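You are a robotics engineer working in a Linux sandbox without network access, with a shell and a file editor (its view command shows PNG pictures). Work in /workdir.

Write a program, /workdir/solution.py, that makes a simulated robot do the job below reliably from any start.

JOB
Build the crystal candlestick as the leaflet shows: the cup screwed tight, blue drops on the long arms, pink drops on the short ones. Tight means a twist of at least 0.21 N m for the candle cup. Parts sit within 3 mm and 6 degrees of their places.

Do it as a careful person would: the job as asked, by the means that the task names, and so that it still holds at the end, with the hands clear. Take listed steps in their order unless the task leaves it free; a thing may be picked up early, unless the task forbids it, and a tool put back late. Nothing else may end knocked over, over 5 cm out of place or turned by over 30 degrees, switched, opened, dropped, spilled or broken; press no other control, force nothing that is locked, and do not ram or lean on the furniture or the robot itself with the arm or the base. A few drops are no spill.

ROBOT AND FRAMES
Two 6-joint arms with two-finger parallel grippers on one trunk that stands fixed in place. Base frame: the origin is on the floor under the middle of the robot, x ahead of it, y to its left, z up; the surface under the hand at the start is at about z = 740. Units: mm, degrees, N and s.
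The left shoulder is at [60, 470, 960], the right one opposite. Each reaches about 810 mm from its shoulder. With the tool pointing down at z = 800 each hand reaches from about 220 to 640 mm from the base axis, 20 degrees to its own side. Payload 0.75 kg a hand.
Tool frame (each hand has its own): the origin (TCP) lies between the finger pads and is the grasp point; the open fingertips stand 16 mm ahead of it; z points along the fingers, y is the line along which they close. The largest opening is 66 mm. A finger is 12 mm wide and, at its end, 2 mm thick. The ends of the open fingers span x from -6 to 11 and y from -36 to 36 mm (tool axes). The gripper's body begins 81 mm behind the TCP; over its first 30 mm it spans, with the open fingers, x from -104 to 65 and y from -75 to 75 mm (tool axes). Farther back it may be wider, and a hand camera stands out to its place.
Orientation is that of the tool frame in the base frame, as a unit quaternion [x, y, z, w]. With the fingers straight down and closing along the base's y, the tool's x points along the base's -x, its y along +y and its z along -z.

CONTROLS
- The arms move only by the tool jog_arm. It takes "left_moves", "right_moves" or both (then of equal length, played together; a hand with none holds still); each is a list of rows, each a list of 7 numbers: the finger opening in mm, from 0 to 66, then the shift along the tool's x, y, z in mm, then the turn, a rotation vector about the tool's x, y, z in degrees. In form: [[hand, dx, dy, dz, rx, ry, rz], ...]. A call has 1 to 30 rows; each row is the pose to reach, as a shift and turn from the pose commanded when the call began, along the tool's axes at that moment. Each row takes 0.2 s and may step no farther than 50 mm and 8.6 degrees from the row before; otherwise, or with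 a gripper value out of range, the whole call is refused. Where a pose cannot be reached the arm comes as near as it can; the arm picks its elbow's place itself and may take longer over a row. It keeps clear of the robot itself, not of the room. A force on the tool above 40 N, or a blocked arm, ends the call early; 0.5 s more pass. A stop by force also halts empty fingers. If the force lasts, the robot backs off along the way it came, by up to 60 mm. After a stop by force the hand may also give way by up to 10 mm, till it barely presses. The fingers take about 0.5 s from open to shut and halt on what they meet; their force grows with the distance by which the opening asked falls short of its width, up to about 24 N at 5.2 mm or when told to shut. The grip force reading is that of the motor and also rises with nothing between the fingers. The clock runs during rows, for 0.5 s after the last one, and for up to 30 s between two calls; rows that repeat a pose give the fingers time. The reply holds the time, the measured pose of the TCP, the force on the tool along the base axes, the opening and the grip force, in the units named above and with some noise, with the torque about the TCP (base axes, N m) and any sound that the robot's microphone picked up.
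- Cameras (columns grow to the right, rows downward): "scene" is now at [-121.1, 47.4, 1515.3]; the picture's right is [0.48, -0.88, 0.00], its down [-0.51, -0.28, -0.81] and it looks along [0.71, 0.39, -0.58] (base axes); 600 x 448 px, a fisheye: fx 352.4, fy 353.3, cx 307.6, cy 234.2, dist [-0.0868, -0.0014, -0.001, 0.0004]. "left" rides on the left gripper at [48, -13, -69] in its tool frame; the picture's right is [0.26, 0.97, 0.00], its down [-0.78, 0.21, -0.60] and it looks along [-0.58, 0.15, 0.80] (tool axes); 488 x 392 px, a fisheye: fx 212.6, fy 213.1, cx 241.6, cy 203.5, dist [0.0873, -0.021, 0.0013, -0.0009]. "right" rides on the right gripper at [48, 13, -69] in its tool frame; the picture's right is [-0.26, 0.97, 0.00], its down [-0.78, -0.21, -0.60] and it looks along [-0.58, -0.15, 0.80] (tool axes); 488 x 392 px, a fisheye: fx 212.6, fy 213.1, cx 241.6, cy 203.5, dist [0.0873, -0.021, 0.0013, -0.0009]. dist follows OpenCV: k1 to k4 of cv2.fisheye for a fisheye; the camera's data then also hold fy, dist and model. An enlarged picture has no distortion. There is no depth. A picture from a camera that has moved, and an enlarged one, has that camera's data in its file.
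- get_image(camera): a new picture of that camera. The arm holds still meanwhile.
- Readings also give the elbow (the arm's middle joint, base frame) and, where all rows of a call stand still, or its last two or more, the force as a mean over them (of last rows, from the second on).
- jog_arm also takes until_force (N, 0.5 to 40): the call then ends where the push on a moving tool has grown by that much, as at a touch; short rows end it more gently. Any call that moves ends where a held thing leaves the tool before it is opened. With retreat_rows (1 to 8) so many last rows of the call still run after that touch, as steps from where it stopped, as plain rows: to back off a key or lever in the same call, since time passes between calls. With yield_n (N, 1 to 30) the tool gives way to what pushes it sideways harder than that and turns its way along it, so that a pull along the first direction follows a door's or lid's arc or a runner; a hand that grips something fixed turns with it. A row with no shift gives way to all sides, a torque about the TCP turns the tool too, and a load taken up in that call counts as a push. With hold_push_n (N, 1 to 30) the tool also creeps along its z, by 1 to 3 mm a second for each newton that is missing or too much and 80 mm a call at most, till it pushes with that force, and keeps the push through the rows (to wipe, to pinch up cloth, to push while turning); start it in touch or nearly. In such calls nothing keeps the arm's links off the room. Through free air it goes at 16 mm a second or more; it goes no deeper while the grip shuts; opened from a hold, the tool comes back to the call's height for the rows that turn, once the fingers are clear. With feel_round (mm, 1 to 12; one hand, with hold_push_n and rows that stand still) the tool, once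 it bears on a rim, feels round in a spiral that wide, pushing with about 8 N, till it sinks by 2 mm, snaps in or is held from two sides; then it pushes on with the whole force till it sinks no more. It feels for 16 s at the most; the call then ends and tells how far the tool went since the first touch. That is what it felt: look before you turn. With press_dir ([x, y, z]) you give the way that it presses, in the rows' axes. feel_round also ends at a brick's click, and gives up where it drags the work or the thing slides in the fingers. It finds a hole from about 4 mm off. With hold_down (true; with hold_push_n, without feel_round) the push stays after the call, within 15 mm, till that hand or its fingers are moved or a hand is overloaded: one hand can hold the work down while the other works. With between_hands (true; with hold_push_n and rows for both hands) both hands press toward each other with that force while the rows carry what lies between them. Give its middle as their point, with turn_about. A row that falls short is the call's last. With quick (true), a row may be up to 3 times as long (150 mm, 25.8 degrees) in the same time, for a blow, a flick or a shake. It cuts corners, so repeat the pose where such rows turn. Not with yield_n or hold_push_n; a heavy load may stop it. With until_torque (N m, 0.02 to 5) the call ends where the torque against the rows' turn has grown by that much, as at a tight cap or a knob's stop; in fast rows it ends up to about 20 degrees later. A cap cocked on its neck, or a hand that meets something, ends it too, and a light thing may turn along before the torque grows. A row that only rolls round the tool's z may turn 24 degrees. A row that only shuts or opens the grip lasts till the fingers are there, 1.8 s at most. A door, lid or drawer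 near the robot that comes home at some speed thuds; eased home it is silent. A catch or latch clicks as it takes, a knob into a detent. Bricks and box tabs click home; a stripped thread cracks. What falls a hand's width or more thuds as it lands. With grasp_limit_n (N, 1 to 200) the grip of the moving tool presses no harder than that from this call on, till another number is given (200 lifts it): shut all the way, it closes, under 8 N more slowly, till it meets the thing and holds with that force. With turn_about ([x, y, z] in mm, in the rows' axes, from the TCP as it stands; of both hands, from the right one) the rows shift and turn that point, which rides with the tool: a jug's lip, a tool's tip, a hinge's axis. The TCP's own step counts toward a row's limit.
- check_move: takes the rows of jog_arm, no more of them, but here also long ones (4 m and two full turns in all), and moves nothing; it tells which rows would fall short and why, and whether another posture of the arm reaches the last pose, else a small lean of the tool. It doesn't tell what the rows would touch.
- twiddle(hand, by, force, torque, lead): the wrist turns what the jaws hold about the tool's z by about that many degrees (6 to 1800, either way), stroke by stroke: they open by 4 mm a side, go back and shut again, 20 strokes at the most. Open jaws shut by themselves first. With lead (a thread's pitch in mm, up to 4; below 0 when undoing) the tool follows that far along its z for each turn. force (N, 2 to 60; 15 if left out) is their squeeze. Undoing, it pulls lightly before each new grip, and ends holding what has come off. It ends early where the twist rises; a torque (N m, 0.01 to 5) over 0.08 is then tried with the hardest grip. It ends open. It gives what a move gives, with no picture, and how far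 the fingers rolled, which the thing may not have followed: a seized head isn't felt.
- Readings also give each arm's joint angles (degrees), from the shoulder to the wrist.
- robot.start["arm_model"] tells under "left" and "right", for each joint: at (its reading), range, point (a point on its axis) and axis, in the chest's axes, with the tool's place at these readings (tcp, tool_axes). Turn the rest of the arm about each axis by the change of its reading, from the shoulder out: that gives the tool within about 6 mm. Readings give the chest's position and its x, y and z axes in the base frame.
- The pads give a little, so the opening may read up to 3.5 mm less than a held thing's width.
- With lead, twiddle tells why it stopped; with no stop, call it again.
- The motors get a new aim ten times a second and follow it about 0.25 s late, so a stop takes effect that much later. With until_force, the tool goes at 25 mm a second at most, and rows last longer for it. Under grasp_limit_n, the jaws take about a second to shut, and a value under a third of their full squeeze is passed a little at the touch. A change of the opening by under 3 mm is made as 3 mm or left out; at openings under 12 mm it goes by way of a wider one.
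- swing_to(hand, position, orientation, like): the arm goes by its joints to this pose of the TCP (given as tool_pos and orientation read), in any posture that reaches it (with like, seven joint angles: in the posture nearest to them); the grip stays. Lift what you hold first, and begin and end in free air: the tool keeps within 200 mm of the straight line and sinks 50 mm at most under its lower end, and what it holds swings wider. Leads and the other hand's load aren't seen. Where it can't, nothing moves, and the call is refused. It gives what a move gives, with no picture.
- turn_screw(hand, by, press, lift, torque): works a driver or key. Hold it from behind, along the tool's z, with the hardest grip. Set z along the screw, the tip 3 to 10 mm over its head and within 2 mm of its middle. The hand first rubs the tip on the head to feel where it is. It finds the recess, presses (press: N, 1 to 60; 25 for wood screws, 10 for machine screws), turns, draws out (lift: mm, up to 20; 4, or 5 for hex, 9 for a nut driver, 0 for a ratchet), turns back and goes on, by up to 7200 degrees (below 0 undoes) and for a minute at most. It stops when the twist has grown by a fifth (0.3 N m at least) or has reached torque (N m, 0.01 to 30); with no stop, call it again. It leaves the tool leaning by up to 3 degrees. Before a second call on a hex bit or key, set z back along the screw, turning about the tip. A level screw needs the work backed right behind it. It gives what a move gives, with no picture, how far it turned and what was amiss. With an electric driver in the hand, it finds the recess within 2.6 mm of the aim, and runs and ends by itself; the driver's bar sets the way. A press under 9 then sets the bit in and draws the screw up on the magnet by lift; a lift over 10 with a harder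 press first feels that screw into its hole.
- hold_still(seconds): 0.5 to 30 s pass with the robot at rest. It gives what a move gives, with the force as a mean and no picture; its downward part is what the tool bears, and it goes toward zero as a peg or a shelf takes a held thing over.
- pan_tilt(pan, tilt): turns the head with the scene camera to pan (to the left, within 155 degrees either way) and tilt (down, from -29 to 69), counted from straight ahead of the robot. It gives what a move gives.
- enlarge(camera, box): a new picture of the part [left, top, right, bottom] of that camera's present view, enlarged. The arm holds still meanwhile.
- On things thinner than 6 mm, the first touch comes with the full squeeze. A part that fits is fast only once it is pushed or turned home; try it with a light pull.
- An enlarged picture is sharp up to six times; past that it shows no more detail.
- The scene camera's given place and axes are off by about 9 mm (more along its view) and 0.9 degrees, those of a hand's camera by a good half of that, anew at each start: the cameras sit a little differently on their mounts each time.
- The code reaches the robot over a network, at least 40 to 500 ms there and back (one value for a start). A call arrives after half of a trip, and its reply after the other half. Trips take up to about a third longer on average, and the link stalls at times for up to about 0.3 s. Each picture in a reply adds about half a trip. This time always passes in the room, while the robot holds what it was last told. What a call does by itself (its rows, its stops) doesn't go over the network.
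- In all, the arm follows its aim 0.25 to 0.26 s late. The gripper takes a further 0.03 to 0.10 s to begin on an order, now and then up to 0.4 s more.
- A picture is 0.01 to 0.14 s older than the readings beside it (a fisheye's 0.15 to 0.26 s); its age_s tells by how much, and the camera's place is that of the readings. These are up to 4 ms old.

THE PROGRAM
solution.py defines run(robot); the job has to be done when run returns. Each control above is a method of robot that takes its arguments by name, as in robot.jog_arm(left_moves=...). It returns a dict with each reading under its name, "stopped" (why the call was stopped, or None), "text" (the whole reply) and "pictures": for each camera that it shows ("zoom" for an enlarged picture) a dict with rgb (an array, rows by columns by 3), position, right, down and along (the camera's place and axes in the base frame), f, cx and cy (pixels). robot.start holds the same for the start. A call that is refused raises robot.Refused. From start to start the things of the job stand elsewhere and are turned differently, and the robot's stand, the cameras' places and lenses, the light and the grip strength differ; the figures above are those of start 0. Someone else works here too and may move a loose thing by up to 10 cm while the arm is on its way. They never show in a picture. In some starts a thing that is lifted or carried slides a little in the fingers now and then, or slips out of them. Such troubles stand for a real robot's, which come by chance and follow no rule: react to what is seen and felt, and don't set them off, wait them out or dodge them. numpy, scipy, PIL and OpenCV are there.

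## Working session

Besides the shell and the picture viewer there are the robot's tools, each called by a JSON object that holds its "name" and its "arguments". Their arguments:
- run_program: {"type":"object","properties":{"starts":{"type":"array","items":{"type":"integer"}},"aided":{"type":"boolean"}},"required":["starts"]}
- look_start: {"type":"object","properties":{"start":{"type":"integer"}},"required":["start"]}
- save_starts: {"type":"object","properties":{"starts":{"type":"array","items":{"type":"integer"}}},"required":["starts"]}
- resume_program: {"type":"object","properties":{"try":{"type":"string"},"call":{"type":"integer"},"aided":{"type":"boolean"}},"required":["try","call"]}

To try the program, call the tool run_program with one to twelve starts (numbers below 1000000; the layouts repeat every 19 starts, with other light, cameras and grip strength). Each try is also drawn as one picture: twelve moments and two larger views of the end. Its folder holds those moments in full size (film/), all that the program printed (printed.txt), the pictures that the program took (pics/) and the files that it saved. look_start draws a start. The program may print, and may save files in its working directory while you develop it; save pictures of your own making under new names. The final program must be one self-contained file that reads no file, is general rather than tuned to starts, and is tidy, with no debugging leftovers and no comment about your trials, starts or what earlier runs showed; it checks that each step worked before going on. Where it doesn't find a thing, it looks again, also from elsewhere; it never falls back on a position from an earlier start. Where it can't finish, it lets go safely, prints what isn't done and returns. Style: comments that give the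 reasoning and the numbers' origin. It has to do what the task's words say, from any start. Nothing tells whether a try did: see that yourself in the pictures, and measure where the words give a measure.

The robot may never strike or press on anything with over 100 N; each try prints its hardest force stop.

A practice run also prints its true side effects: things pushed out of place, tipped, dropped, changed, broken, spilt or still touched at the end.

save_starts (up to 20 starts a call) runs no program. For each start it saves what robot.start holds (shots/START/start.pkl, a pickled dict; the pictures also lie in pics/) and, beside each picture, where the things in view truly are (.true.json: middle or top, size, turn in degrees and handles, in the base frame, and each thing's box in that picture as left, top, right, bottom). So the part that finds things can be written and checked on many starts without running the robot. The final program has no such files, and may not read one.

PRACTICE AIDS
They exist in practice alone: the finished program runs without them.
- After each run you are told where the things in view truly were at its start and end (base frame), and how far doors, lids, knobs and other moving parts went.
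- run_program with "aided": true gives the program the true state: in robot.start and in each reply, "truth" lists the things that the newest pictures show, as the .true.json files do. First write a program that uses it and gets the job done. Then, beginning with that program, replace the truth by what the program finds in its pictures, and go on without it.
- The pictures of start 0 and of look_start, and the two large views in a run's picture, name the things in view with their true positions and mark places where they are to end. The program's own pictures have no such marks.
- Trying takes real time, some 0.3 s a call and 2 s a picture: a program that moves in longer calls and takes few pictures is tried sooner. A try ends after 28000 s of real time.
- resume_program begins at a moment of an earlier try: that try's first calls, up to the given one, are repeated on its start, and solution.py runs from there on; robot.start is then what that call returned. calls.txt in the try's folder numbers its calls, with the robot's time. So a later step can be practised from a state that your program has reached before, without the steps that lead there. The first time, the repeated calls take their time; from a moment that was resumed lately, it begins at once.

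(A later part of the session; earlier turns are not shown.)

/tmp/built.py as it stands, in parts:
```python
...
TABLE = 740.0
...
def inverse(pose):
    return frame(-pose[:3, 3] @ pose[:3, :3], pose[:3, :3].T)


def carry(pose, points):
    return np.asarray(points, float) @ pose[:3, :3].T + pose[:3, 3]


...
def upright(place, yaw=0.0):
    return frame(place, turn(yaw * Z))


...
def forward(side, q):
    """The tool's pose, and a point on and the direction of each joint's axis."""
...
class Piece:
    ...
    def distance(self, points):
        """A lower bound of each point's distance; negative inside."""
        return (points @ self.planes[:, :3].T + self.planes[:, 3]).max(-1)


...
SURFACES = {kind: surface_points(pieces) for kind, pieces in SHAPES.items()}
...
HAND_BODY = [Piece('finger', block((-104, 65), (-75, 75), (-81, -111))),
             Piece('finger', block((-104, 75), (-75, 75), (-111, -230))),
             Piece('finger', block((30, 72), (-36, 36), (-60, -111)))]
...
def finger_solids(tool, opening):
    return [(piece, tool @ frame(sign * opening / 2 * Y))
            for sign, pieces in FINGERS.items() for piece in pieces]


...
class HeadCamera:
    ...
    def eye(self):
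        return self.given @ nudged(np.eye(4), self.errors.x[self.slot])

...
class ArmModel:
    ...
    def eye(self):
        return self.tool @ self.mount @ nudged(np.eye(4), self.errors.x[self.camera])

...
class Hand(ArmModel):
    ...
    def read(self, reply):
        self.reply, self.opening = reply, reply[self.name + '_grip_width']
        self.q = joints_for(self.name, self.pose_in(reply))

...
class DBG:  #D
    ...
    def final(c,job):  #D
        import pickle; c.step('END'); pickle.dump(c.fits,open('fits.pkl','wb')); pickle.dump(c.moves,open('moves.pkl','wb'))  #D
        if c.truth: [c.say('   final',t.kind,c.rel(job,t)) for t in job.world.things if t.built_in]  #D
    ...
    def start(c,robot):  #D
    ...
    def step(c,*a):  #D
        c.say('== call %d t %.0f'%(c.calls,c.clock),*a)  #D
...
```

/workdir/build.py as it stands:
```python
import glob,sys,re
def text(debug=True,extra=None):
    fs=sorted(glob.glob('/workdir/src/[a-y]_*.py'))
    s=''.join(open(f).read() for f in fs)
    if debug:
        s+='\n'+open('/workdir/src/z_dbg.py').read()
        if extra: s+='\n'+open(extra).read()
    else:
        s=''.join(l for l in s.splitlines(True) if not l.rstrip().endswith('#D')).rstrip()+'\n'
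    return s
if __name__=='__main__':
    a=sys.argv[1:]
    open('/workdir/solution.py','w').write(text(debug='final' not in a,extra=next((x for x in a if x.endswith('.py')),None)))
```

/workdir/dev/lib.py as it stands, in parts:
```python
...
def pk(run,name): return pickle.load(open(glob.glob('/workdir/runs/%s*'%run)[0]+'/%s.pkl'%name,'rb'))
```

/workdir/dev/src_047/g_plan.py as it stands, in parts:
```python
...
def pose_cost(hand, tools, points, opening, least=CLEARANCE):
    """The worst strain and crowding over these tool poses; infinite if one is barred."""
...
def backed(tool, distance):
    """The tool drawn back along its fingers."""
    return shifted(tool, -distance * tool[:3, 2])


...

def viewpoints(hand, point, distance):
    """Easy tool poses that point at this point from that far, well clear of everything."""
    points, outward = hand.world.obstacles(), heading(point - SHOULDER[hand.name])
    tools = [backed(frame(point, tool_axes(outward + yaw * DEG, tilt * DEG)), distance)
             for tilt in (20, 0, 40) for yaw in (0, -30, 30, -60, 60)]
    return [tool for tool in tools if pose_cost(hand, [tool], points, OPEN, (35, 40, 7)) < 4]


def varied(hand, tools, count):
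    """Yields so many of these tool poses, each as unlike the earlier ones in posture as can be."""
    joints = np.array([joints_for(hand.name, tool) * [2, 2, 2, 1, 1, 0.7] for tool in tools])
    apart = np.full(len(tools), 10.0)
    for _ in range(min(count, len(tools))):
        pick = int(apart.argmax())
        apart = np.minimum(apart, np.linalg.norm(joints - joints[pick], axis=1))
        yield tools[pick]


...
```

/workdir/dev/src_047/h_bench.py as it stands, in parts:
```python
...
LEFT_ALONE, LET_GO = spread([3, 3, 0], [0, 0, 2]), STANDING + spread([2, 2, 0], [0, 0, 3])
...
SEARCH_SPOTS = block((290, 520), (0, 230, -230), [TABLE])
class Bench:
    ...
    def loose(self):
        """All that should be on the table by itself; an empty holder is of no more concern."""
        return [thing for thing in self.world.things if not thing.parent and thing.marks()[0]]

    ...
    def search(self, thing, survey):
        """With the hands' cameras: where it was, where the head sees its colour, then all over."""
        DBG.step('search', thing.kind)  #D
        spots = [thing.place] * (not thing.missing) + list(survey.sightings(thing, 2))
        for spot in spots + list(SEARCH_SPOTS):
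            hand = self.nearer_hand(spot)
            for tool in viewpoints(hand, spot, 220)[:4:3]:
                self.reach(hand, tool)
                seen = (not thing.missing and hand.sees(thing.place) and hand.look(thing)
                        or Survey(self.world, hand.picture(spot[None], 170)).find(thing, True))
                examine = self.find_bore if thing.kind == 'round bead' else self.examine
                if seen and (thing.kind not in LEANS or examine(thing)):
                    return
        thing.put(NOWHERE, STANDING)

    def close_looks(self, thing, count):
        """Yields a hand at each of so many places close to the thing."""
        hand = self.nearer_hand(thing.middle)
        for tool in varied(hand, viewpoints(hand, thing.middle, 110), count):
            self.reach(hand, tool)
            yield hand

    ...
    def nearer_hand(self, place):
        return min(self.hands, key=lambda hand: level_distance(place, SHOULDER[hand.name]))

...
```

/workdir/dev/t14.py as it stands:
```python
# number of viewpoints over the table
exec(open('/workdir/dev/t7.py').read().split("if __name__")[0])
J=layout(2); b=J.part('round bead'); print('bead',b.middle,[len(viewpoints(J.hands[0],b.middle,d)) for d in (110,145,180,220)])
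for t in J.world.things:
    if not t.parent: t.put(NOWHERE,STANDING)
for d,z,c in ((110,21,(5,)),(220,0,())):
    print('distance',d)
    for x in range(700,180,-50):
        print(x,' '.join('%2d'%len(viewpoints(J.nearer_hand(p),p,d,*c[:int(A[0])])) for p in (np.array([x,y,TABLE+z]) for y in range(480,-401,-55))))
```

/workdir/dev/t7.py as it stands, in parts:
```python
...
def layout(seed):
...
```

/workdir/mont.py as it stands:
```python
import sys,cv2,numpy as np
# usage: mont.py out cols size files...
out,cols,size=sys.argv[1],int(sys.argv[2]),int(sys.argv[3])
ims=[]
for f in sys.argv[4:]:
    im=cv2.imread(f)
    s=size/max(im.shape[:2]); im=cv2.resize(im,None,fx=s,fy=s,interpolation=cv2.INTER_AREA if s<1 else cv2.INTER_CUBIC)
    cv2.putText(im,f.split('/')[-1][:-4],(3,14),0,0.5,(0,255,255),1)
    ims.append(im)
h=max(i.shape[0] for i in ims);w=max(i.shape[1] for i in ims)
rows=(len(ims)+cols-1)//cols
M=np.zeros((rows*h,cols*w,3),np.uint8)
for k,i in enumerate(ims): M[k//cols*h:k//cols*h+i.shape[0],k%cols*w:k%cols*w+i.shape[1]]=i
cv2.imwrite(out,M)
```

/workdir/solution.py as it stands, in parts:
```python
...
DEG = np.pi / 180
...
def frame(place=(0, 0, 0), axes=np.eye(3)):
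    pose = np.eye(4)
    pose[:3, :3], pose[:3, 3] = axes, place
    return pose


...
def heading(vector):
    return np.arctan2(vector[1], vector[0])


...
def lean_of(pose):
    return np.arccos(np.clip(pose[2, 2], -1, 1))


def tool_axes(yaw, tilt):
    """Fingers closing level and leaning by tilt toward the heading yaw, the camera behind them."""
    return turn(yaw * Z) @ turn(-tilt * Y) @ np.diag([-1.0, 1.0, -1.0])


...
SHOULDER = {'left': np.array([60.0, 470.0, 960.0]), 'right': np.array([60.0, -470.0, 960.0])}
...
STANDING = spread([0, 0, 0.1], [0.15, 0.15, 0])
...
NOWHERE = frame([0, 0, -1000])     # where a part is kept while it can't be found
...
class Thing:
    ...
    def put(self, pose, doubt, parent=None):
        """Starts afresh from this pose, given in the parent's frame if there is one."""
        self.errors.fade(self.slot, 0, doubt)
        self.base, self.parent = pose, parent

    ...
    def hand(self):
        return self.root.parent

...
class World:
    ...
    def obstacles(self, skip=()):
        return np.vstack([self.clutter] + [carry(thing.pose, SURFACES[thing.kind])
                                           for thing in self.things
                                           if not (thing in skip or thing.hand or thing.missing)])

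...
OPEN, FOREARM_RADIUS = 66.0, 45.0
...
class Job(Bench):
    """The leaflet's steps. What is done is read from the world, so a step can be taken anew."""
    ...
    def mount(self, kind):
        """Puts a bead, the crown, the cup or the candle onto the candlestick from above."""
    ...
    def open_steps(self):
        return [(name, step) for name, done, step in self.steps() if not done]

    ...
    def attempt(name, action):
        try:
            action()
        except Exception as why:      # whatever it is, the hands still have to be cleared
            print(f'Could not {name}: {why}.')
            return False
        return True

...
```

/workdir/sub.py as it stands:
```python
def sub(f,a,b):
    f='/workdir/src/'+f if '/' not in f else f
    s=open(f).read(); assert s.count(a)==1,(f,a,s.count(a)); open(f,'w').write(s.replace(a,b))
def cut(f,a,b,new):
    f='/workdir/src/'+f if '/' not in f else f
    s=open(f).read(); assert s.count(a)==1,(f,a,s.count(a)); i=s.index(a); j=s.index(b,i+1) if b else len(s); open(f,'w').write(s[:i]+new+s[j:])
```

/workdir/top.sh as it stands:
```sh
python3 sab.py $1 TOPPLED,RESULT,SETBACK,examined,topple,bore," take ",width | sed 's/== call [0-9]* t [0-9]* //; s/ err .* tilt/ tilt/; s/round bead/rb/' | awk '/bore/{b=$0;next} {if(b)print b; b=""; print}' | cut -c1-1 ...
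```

```bash
cd /workdir && python3 - <<'E'
from sub import *
cut('g_plan.py','def viewpoints(','def varied(','''def viewpoints(hand, point, distance, count=1):
    """Easy tool poses that point at this point from that far, well clear of everything. Where
    there are fewer than count, as beside the platform, those from farther off are added."""
    points, outward, free = hand.world.obstacles(), heading(point - SHOULDER[hand.name]), []
    for farther in (0, 35, 70, 110):
        tools = [backed(frame(point, tool_axes(outward + yaw * DEG, tilt * DEG)), distance + farther)
                 for tilt in (20, 0, 40) for yaw in (0, -30, 30, -60, 60)]
        free += [tool for tool in tools if pose_cost(hand, [tool], points, OPEN, (35, 40, 7)) < 4]
        if len(free) >= count:
            break
    return free


'''.replace("""        tools = [backed(frame(point, tool_axes(outward + yaw * DEG, tilt * DEG)), distance + farther)
""","""        tools = [backed(frame(point, tool_axes(outward + yaw * DEG, tilt * DEG)), away)
""").replace("for farther in (0, 35, 70, 110):","for away in range(distance, distance + 110, 35):"))
sub('h_bench.py','viewpoints(hand, thing.middle, 110), count)','viewpoints(hand, thing.middle, 110, count), count)')
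sub('h_bench.py','''            for tool in viewpoints(hand, spot, 220)[:4:3]:
''','''            tools = viewpoints(hand, spot, 220, 2)
            # The second view is left to chance, so that a repeated search sees something new.
            for tool in [*tools[:1], *self.world.random.permutation(tools[1:])[:1]]:
''')
E
python3 dev/t14.py 1; grep -n "viewpoints(" src/*.py
cat > dev/x_blind.py <<'E'
# dev only: every part is forgotten and has to be found by the hands, without the head's hints
class Blind:
    def sightings(s,*a): return []
def run(robot):
    J=Job(DBG.start(robot)); DBG.quiet=2
    J.attempt(*J.open_steps()[0]); DBG.step('FOUND missing:',[t.kind for t in J.loose() if t.missing])
    for t in J.loose():
        stood=t.pose; t.put(NOWHERE,STANDING); n=DBG.calls
        J.attempt('search',partial(J.search,t,Blind()))
        DBG.step('BLIND',t.kind,'MISSING' if t.missing else 'off %.1f lean %.0f'%(np.linalg.norm(t.place-stood[:3,3]),lean_of(t.pose)/DEG),'calls',DBG.calls-n,stood[:2,3])
        if t.missing or t.lies: t.put(stood,LET_GO)
    DBG.final(J)
E
python3 build.py dev/x_blind.py && python3 -m py_compile solution.py
```

```text
bead [207. 259. 761.] [7, 7, 9, 9]
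distance 110
700  8  7 11  5  6  7  6  6  7  6  5  6  7 10 11 10 12
650  6  7  5  5  5  5 11  6  5  5  5  9 11  5  5  5  6
600 13 11  9 10  9  8  8  6  8  7  6  6  8  9 10 10 10
550 14 14 14 14 14 14 14  9  6  7  8  9 14 14 14 14 14
500 14 14 14 14 14 14 14 14  9  9  9 14 14 14 14 14 14
450 12 12 12 14 14 14 14 14 14  9 14 14 14 14 14 12 12
400 12 12 12 11 11 12 12 12 12 12 12 12 12 13 11 11 12
350  7  7  8 10 11 11 12 12 12 12 12 12 12 11 11 10  8
300  5  5  5  8 10 11 11 11 12 12 12 11 11 11  8  7  5
250  5  5  5  9  6  6  6  7  6  6  7  7  6  6 12  9  5
200  5  5  5  5  7  7 11 11 11 11 11 11 10  7  5  5  5
distance 220
700  7  8  8  7  7  6  4  3  3  3  3  3  4  6  7  8  8
650  9  9  9  9  9  7  7  4  3  3  4  6  7  7  9  9  9
600 14 14 14 14  9  9  9  7  6  4  7  7  9  9  9 14 14
550 14 14 14 14 14 14  9  9  8  8  9  9  9 14 14 14 14
500 14 14 14 14 14 14 14  9  9  9  9 14 14 14 14 14 14
450 12 12 12 14 14 14 14 14  9  9 14 14 14 14 14 12 12
400 12 12 12 12 12 14 14 14 14 14 14 14 14 12 12 12 12
350 11 11 11 12 12 12 14 14 14 14 14 14 12 12 12 11 11
300  9  9  9 11 11 12 12 14 14 14 14 14 12 12 11  9  9
250  5  5  9  9  9 12 12 14 14 14 14 12 12 11  9  9  9
200  9  5  5  8  8 11 12 12 14 14 14 12 12  8  8  5  5
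src/g_plan.py:170:def viewpoints(hand, point, distance, count=1):
src/h_bench.py:61:        views = ([tool for spot in spots for tool in viewpoints(hand, spot + 40 * Z, 190)]
src/h_bench.py:62:                 or viewpoints(hand, SEARCH_SPOTS[0], 260))
src/h_bench.py:97:            tools = viewpoints(hand, spot, 220, 2)
src/h_bench.py:111:        for tool in varied(hand, viewpoints(hand, thing.middle, 110, count), count):
src/h_bench.py:179:        for tool in viewpoints(hand, carry(thing.pose, HULLS[thing.kind].centre), 150)[::3]:
src/i_job.py:310:        for tool in varied(hand, viewpoints(hand, crown.place, 110), 3):
src/i_job.py:406:        for tool in sorted(viewpoints(hand, ring, 85), key=along_arm)[:1]:
```

{"name": "run_program", "arguments": {"starts": [97,92,95,93]}}

```text
start 97: the program ran to its end; ended at 363 s after 124 calls; force stops 0; side effects: none; picture: runs/048_start97/film.png
truly, at the start (base frame, mm): candlestick foot middle [331.0, 77.0, 817.0], turned -104.0 degrees; round stem bead middle [207.0, 259.0, 761.0], turned 124.0 degrees; long stem bead middle [465.0, 127.0, 768.0], turned -99.0 degrees; hook crown middle [416.0, 412.0, 748.0], turned 162.0 degrees; candle middle [504.0, -12.0, 775.0], turned -14.0 degrees; long prism drop middle [286.0, -47.0, 789.0], turned 3.0 degrees; long prism drop middle [332.0, -45.0, 789.0], turned 3.0 degrees; long prism drop middle [378.0, -43.0, 789.0], turned 3.0 degrees; long prism drop middle [424.0, -40.0, 789.0], turned 3.0 degrees; short prism drop middle [312.0, -143.0, 778.0], turned -13.0 degrees; short prism drop middle [357.0, -153.0, 778.0], turned -13.0 degrees; short prism drop middle [401.0, -164.0, 778.0], turned -13.0 degrees; short prism drop middle [446.0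, -175.0, 778.0], turned -13.0 degrees; candle cup middle [415.0, 203.0, 755.0], turned -48.0 degrees; drop holder middle [355.0, -44.0, 753.0], turned -87.0 degrees; drop holder middle [379.0, -159.0, 753.0], turned -103.0 degrees
truly, at the end (base frame, mm): candlestick foot middle [331.0, 77.0, 817.0], turned -104.0 degrees; round stem bead middle [207.0, 259.0, 761.0], turned 124.0 degrees; long stem bead middle [465.0, 127.0, 768.0], turned -99.0 degrees; hook crown middle [416.0, 412.0, 748.0], turned 162.0 degrees; candle middle [504.0, -12.0, 775.0], turned -14.0 degrees; long prism drop middle [286.0, -47.0, 789.0], turned 3.0 degrees; long prism drop middle [332.0, -45.0, 789.0], turned 3.0 degrees; long prism drop middle [378.0, -43.0, 789.0], turned 3.0 degrees; long prism drop middle [424.0, -40.0, 789.0], turned 3.0 degrees; short prism drop middle [312.0, -143.0, 778.0], turned -13.0 degrees; short prism drop middle [357.0, -153.0, 778.0], turned -13.0 degrees; short prism drop middle [401.0, -164.0, 778.0], turned -13.0 degrees; short prism drop middle [446.0, -175.0, 778.0], turned -13.0 degrees; candle cup middle [415.0, 203.0, 755.0], turned -48.0 degrees; drop holder middle [355.0, -44.0, 753.0], turned -87.0 degrees; drop holder middle [379.0, -159.0, 753.0], turned -103.0 degrees

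start 92: the program ran to its end; ended at 358 s after 121 calls; force stops 0; side effects: none; picture: runs/048_start92/film.png
truly, at the start (base frame, mm): candlestick foot middle [389.0, 34.0, 817.0], turned -40.0 degrees; round stem bead middle [542.0, 17.0, 761.0], turned -51.0 degrees; long stem bead middle [581.0, -375.0, 768.0], turned -148.0 degrees; hook crown middle [544.0, 281.0, 748.0], turned -172.0 degrees; candle middle [538.0, -93.0, 775.0], turned 3.0 degrees; long prism drop middle [317.0, -163.0, 789.0], turned -17.0 degrees; long prism drop middle [361.0, -177.0, 789.0], turned -17.0 degrees; long prism drop middle [404.0, -191.0, 789.0], turned -17.0 degrees; long prism drop middle [448.0, -204.0, 789.0], turned -17.0 degrees; short prism drop middle [414.0, -272.0, 778.0], turned -3.0 degrees; short prism drop middle [460.0, -274.0, 778.0], turned -3.0 degrees; short prism drop middle [506.0, -276.0, 778.0], turned -3.0 degrees; short prism drop middle [552.0, -278.0, 778.0], turned -3.0 degrees; candle cup middle [378.0, 205.0, 755.0], turned 148.0 degrees; drop holder middle [382.0, -184.0, 753.0], turned -107.0 degrees; drop holder middle [483.0, -275.0, 753.0], turned -93.0 degrees
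truly, at the end (base frame, mm): candlestick foot middle [389.0, 34.0, 817.0], turned -40.0 degrees; round stem bead middle [542.0, 17.0, 761.0], turned -51.0 degrees; long stem bead middle [581.0, -375.0, 768.0], turned -148.0 degrees; hook crown middle [544.0, 281.0, 748.0], turned -172.0 degrees; candle middle [538.0, -93.0, 775.0], turned 3.0 degrees; long prism drop middle [317.0, -163.0, 789.0], turned -17.0 degrees; long prism drop middle [361.0, -177.0, 789.0], turned -17.0 degrees; long prism drop middle [404.0, -191.0, 789.0], turned -17.0 degrees; long prism drop middle [448.0, -204.0, 789.0], turned -17.0 degrees; short prism drop middle [414.0, -272.0, 778.0], turned -3.0 degrees; short prism drop middle [460.0, -274.0, 778.0], turned -3.0 degrees; short prism drop middle [506.0, -276.0, 778.0], turned -3.0 degrees; short prism drop middle [552.0, -278.0, 778.0], turned -3.0 degrees; candle cup middle [378.0, 205.0, 755.0], turned 148.0 degrees; drop holder middle [483.0, -275.0, 753.0], turned -93.0 degrees; drop holder middle [382.0, -184.0, 753.0], turned -107.0 degrees

start 95: the program ran to its end; ended at 249 s after 103 calls; force stops 0; side effects: none; picture: runs/048_start95/film.png
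truly, at the start (base frame, mm): candlestick foot middle [538.0, -27.0, 817.0], turned 3.0 degrees; round stem bead middle [622.0, 87.0, 761.0], turned 54.0 degrees; long stem bead middle [372.0, -216.0, 768.0], turned 149.0 degrees; hook crown middle [496.0, 295.0, 748.0], turned 131.0 degrees; candle middle [405.0, 39.0, 775.0], turned 180.0 degrees; long prism drop middle [497.0, -128.0, 789.0], turned -1.0 degrees; long prism drop middle [543.0, -128.0, 789.0], turned -1.0 degrees; long prism drop middle [589.0, -129.0, 789.0], turned -1.0 degrees; long prism drop middle [635.0, -130.0, 789.0], turned -1.0 degrees; short prism drop middle [458.0, -205.0, 778.0], turned -9.0 degrees; short prism drop middle [504.0, -212.0, 778.0], turned -9.0 degrees; short prism drop middle [549.0, -219.0, 778.0], turned -9.0 degrees; short prism drop middle [595.0, -226.0, 778.0], turned -9.0 degrees; candle cup middle [462.0, 65.0, 755.0], turned -160.0 degrees; drop holder middle [527.0, -215.0, 753.0], turned -99.0 degrees; drop holder middle [566.0, -129.0, 753.0], turned -91.0 degrees
truly, at the end (base frame, mm): candlestick foot middle [487.0, -39.0, 817.0], turned 5.0 degrees; round stem bead middle [622.0, 87.0, 761.0], turned 54.0 degrees; long stem bead middle [372.0, -216.0, 768.0], turned 149.0 degrees; hook crown middle [496.0, 295.0, 748.0], turned 131.0 degrees; candle middle [405.0, 39.0, 775.0], turned 180.0 degrees; long prism drop middle [497.0, -128.0, 789.0], turned -1.0 degrees; long prism drop middle [543.0, -128.0, 789.0], turned -1.0 degrees; long prism drop middle [589.0, -129.0, 789.0], turned -1.0 degrees; short prism drop middle [458.0, -205.0, 778.0], turned -9.0 degrees; short prism drop middle [504.0, -212.0, 778.0], turned -9.0 degrees; short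 prism drop middle [549.0, -219.0, 778.0], turned -9.0 degrees; short prism drop middle [595.0, -226.0, 778.0], turned -9.0 degrees; candle cup middle [462.0, 65.0, 755.0], turned -160.0 degrees; drop holder middle [566.0, -129.0, 753.0], turned -91.0 degrees; drop holder middle [527.0, -215.0, 753.0], turned -99.0 degrees

start 93: the program ran to its end; ended at 382 s after 134 calls; force stops 0; side effects: none; picture: runs/048_start93/film.png
truly, at the start (base frame, mm): candlestick foot middle [456.0, 48.0, 817.0], turned 53.0 degrees; round stem bead middle [307.0, -124.0, 761.0], turned 91.0 degrees; long stem bead middle [530.0, -365.0, 768.0], turned 90.0 degrees; hook crown middle [443.0, 260.0, 748.0], turned -77.0 degrees; candle middle [286.0, -273.0, 775.0], turned 117.0 degrees; long prism drop middle [371.0, -205.0, 789.0], turned 7.0 degrees; long prism drop middle [417.0, -199.0, 789.0], turned 7.0 degrees; long prism drop middle [462.0, -194.0, 789.0], turned 7.0 degrees; long prism drop middle [508.0, -189.0, 789.0], turned 7.0 degrees; short prism drop middle [421.0, -270.0, 778.0], turned 0.0 degrees; short prism drop middle [467.0, -270.0, 778.0], turned 0.0 degrees; short prism drop middle [513.0, -270.0, 778.0], turned 0.0 degrees; short prism drop middle [559.0, -270.0, 778.0], turned 0.0 degrees; candle cup middle [611.0, -47.0, 755.0], turned 107.0 degrees; drop holder middle [440.0, -197.0, 753.0], turned -83.0 degrees; drop holder middle [490.0, -270.0, 753.0], turned -90.0 degrees
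truly, at the end (base frame, mm): candlestick foot middle [456.0, 48.0, 817.0], turned 53.0 degrees; round stem bead middle [307.0, -124.0, 761.0], turned 91.0 degrees; long stem bead middle [530.0, -365.0, 768.0], turned 90.0 degrees; hook crown middle [443.0, 260.0, 748.0], turned -77.0 degrees; candle middle [286.0, -273.0, 775.0], turned 117.0 degrees; long prism drop middle [371.0, -205.0, 789.0], turned 7.0 degrees; long prism drop middle [417.0, -199.0, 789.0], turned 7.0 degrees; long prism drop middle [462.0, -194.0, 789.0], turned 7.0 degrees; long prism drop middle [508.0, -189.0, 789.0], turned 7.0 degrees; short prism drop middle [421.0, -270.0, 778.0], turned 0.0 degrees; short prism drop middle [467.0, -270.0, 778.0], turned 0.0 degrees; short prism drop middle [513.0, -270.0, 778.0], turned 0.0 degrees; short prism drop middle [559.0, -270.0, 778.0], turned 0.0 degrees; candle cup middle [611.0, -47.0, 755.0], turned 107.0 degrees; drop holder middle [440.0, -197.0, 753.0], turned -83.0 degrees; drop holder middle [490.0, -270.0, 753.0], turned -90.0 degrees
```

```bash
cd /workdir && for d in runs/048_*; do echo $d; grep "BLIND\|SETBACK\|STOP:\|FOUND" $d/log.txt | sed 's/== call [0-9]* t [0-9]* //' | cut -c1-150; done
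```

```text
runs/048_start92
FOUND missing: []
BLIND foot off 1.0 lean 0 calls 3 [389.9  36.8]
BLIND round bead off 1.9 lean 0 calls 12 [543.3  19.4]
BLIND long bead off 0.6 lean 0 calls 16 [ 583.4 -373.4]
BLIND crown off 1.0 lean 0 calls 7 [543.9 284.6]
BLIND cup off 0.3 lean 0 calls 8 [378. 208.]
BLIND candle off 0.7 lean 0 calls 7 [539.6 -90.3]
BLIND blue holder off 2.1 lean 0 calls 3 [ 383.5 -181.4]
BLIND pink holder off 2.2 lean 0 calls 13 [ 484.4 -272.3]
runs/048_start93
FOUND missing: []
BLIND foot off 2.4 lean 0 calls 3 [459.3  47.1]
BLIND round bead off 2.1 lean 0 calls 13 [ 309.6 -124.9]
BLIND long bead off 0.9 lean 0 calls 16 [ 535.3 -366.4]
BLIND crown off 1.5 lean 0 calls 7 [444.1 259.1]
BLIND cup off 0.6 lean 0 calls 21 [615.2 -47.5]
BLIND candle off 2.0 lean 0 calls 17 [ 290.7 -275.2]
BLIND blue holder off 6.4 lean 0 calls 3 [ 443.5 -197.2]
BLIND pink holder off 7.6 lean 0 calls 2 [ 494.4 -270.5]
runs/048_start95
FOUND missing: []
BLIND foot off 52.7 lean 0 calls 3 [533.9 -25.8]
BLIND round bead off 3.1 lean 0 calls 16 [617.7  88. ]
BLIND long bead off 0.9 lean 0 calls 7 [ 369.9 -216.5]
BLIND crown off 2.3 lean 0 calls 7 [490.1 299.6]
BLIND cup off 2.0 lean 0 calls 6 [458.3  68.4]
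BLIND candle off 3.1 lean 0 calls 6 [401.5  41.7]
BLIND blue holder off 5.6 lean 0 calls 2 [ 562.7 -126.3]
BLIND pink holder off 2.6 lean 0 calls 2 [ 523.9 -213.4]
runs/048_start97
FOUND missing: []
BLIND foot off 1.0 lean 0 calls 2 [331.3  69.8]
BLIND round bead off 2.2 lean 0 calls 17 [208.9 253.4]
BLIND long bead off 1.5 lean 0 calls 6 [465.1 119.9]
BLIND crown off 1.3 lean 0 calls 6 [418.2 403.6]
BLIND cup off 0.9 lean 0 calls 10 [415.7 194.2]
BLIND candle off 3.3 lean 0 calls 9 [504.4 -20.6]
BLIND blue holder off 2.1 lean 0 calls 3 [354.4 -51.6]
BLIND pink holder off 1.7 lean 0 calls 2 [ 376.9 -166.8]
```

```bash
cd /workdir && cat > /tmp/q.py <<'E'
exec(open('/workdir/dev/lib.py').read())
M=pk('048_start95','moves'); P=carry(upright([538,-27,TABLE],3*DEG),SURFACES['foot'])
for m in M[:22]:
    g=[]
    for q in np.linspace(m['before'],m['q'],12):
        tool=forward(m['side'],q)[0]; near=carry(inverse(tool),P)
        g.append(min(p.distance(carry(inverse(T),near)).min() for p,T in finger_solids(np.eye(4),m['w'])+[(b,np.eye(4)) for b in HAND_BODY]))
    print(m['side'][0],round(m['clock']),'tcp',tool[:3,3].round(),'least gap to the foot %.0f'%min(g),'F %.0f'%np.linalg.norm(m['F']))
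E
python3 /tmp/q.py; grep "BLIND foot\|FOUND" runs/048_start95/log.txt | cut -c1-60; ls runs/048_start95/film; python3 mont.py /tmp/m1.png 4 330 runs/048_start95/film/0[1-8]*.png
```

```text
l 16 tcp [427. 325. 956.] least gap to the foot 219 F 3
l 17 tcp [427. 325. 956.] least gap to the foot 219 F 3
l 23 tcp [468. -16. 951.] least gap to the foot 64 F 21
l 25 tcp [468. -16. 961.] least gap to the foot 64 F 1
l 29 tcp [419.   4. 931.] least gap to the foot 71 F 14
l 36 tcp [481. 422. 934.] least gap to the foot 86 F 10
l 40 tcp [516.  92. 943.] least gap to the foot 103 F 11
l 46 tcp [ 338.  493. 1053.] least gap to the foot 103 F 9
r 51 tcp [ 507. -163.  958.] least gap to the foot 106 F 11
r 52 tcp [ 507. -162.  958.] least gap to the foot 94 F 8
r 59 tcp [420.   3. 921.] least gap to the foot 57 F 15
r 60 tcp [420.   3. 921.] least gap to the foot 90 F 5
r 68 tcp [ 571. -151.  936.] least gap to the foot 56 F 4
r 72 tcp [ 518. -242.  930.] least gap to the foot 103 F 11
r 78 tcp [ 445. -147.  923.] least gap to the foot 103 F 10
r 84 tcp [ 332. -498. 1052.] least gap to the foot 103 F 8
l 89 tcp [259.  61. 954.] least gap to the foot 195 F 6
l 91 tcp [260.  60. 955.] least gap to the foot 193 F 1
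l 96 tcp [170.  78. 909.] least gap to the foot 194 F 9
l 101 tcp [240. 277. 952.] least gap to the foot 271 F 9
l 108 tcp [583. 112. 879.] least gap to the foot 89 F 15
l 122 tcp [625. 162. 862.] least gap to the foot 89 F 16
== call 54 t 78 FOUND missing: []
== call 57 t 89 BLIND foot off 52.7 lean 0 calls 3 [533.9 -2
00_0s.png
01_15s.png
02_36s.png
03_46s.png
04_59s.png
05_84s.png
06_96s.png
07_136s.png
08_166s.png
09_190s.png
10_227s.png
11_249s.png
```

View /tmp/m1.png

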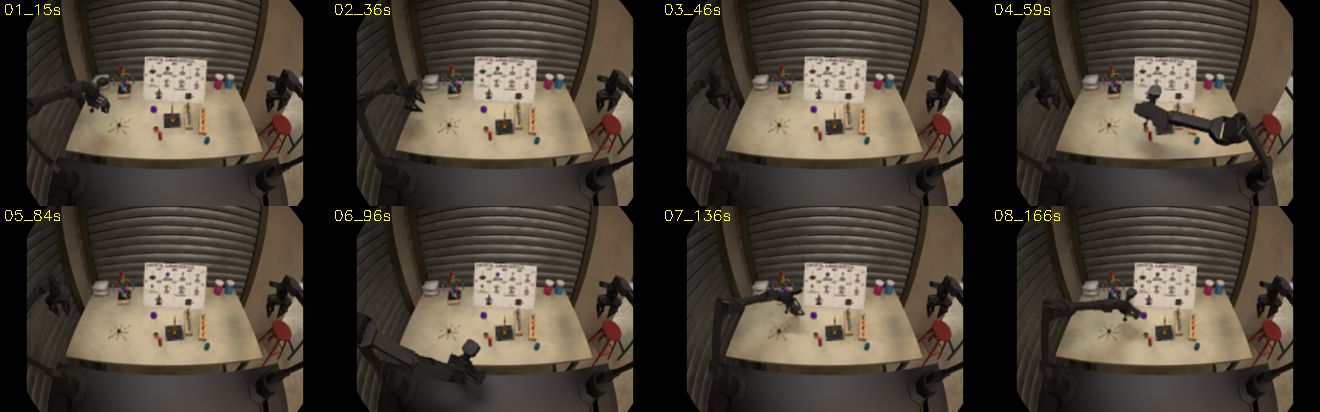

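```bash
cd /workdir && python3 - <<'E'
from sub import *
sub('h_bench.py','''        for spot in spots + list(SEARCH_SPOTS):
''','''        distance = 300 if thing.kind == 'foot' else 220     # well over its stem, wherever that is
        for spot in spots + list(SEARCH_SPOTS):
''')
sub('h_bench.py','tools = viewpoints(hand, spot, 220, 2)','tools = viewpoints(hand, spot, distance, 2)')
E
cat > /tmp/q.py <<'E'
exec(open('/workdir/dev/t7.py').read().split("if __name__")[0])
J=layout(2)
for p in list(SEARCH_SPOTS)+[np.array([x,y,TABLE]) for x in (230,600,680) for y in (-300,0,300)]:
    h=J.nearer_hand(p); T=viewpoints(h,p,300,2); print(p[:2],len(T),[round(float(np.linalg.norm(carry(t,h.mount[:3,3])-p))) for t in T[:1]],end='; ')
E
python3 /tmp/q.py; python3 build.py final && python3 -m py_compile solution.py && awk 'length>100' solution.py && cp solution.py dev/final_049.py && rm -rf dev/src_049 && cp -r src dev/src_049 && diff dev/final_047.py solution.py
```

```text
[290.   0.] 15 [372]; [290. 230.] 12 [372]; [ 290. -230.] 12 [372]; [520.   0.] 8 [372]; [520. 230.] 15 [372]; [ 520. -230.] 15 [372]; [ 230. -300.] 12 [372]; [230.   0.] 14 [372]; [230. 300.] 12 [372]; [ 600. -300.] 10 [372]; [600.   0.] 4 [372]; [600. 300.] 10 [372]; [ 680. -300.] 8 [372]; [680.   0.] 3 [372]; [680. 300.] 8 [372]; 1534,1539c1534,1544
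< def viewpoints(hand, point, distance):
<     """Easy tool poses that point at this point from that far, well clear of everything."""
<     points, outward = hand.world.obstacles(), heading(point - SHOULDER[hand.name])
<     tools = [backed(frame(point, tool_axes(outward + yaw * DEG, tilt * DEG)), distance)
<              for tilt in (20, 0, 40) for yaw in (0, -30, 30, -60, 60)]
<     return [tool for tool in tools if pose_cost(hand, [tool], points, OPEN, (35, 40, 7)) < 4]
---
> def viewpoints(hand, point, distance, count=1):
>     """Easy tool poses that point at this point from that far, well clear of everything. Where
>     there are fewer than count, as beside the platform, those from farther off are added."""
>     points, outward, free = hand.world.obstacles(), heading(point - SHOULDER[hand.name]), []
>     for away in range(distance, distance + 110, 35):
>         tools = [backed(frame(point, tool_axes(outward + yaw * DEG, tilt * DEG)), away)
>                  for tilt in (20, 0, 40) for yaw in (0, -30, 30, -60, 60)]
>         free += [tool for tool in tools if pose_cost(hand, [tool], points, OPEN, (35, 40, 7)) < 4]
>         if len(free) >= count:
>             break
>     return free
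1741a1747
>         distance = 300 if thing.kind == 'foot' else 220     # well over its stem, wherever that is
1744c1750,1752
<             for tool in viewpoints(hand, spot, 220)[:4:3]:
---
>             tools = viewpoints(hand, spot, distance, 2)
>             # The second view is left to chance, so that a repeated search sees something new.
>             for tool in [*tools[:1], *self.world.random.permutation(tools[1:])[:1]]:
1756c1764
<         for tool in varied(hand, viewpoints(hand, thing.middle, 110), count):
---
>         for tool in varied(hand, viewpoints(hand, thing.middle, 110, count), count):
```

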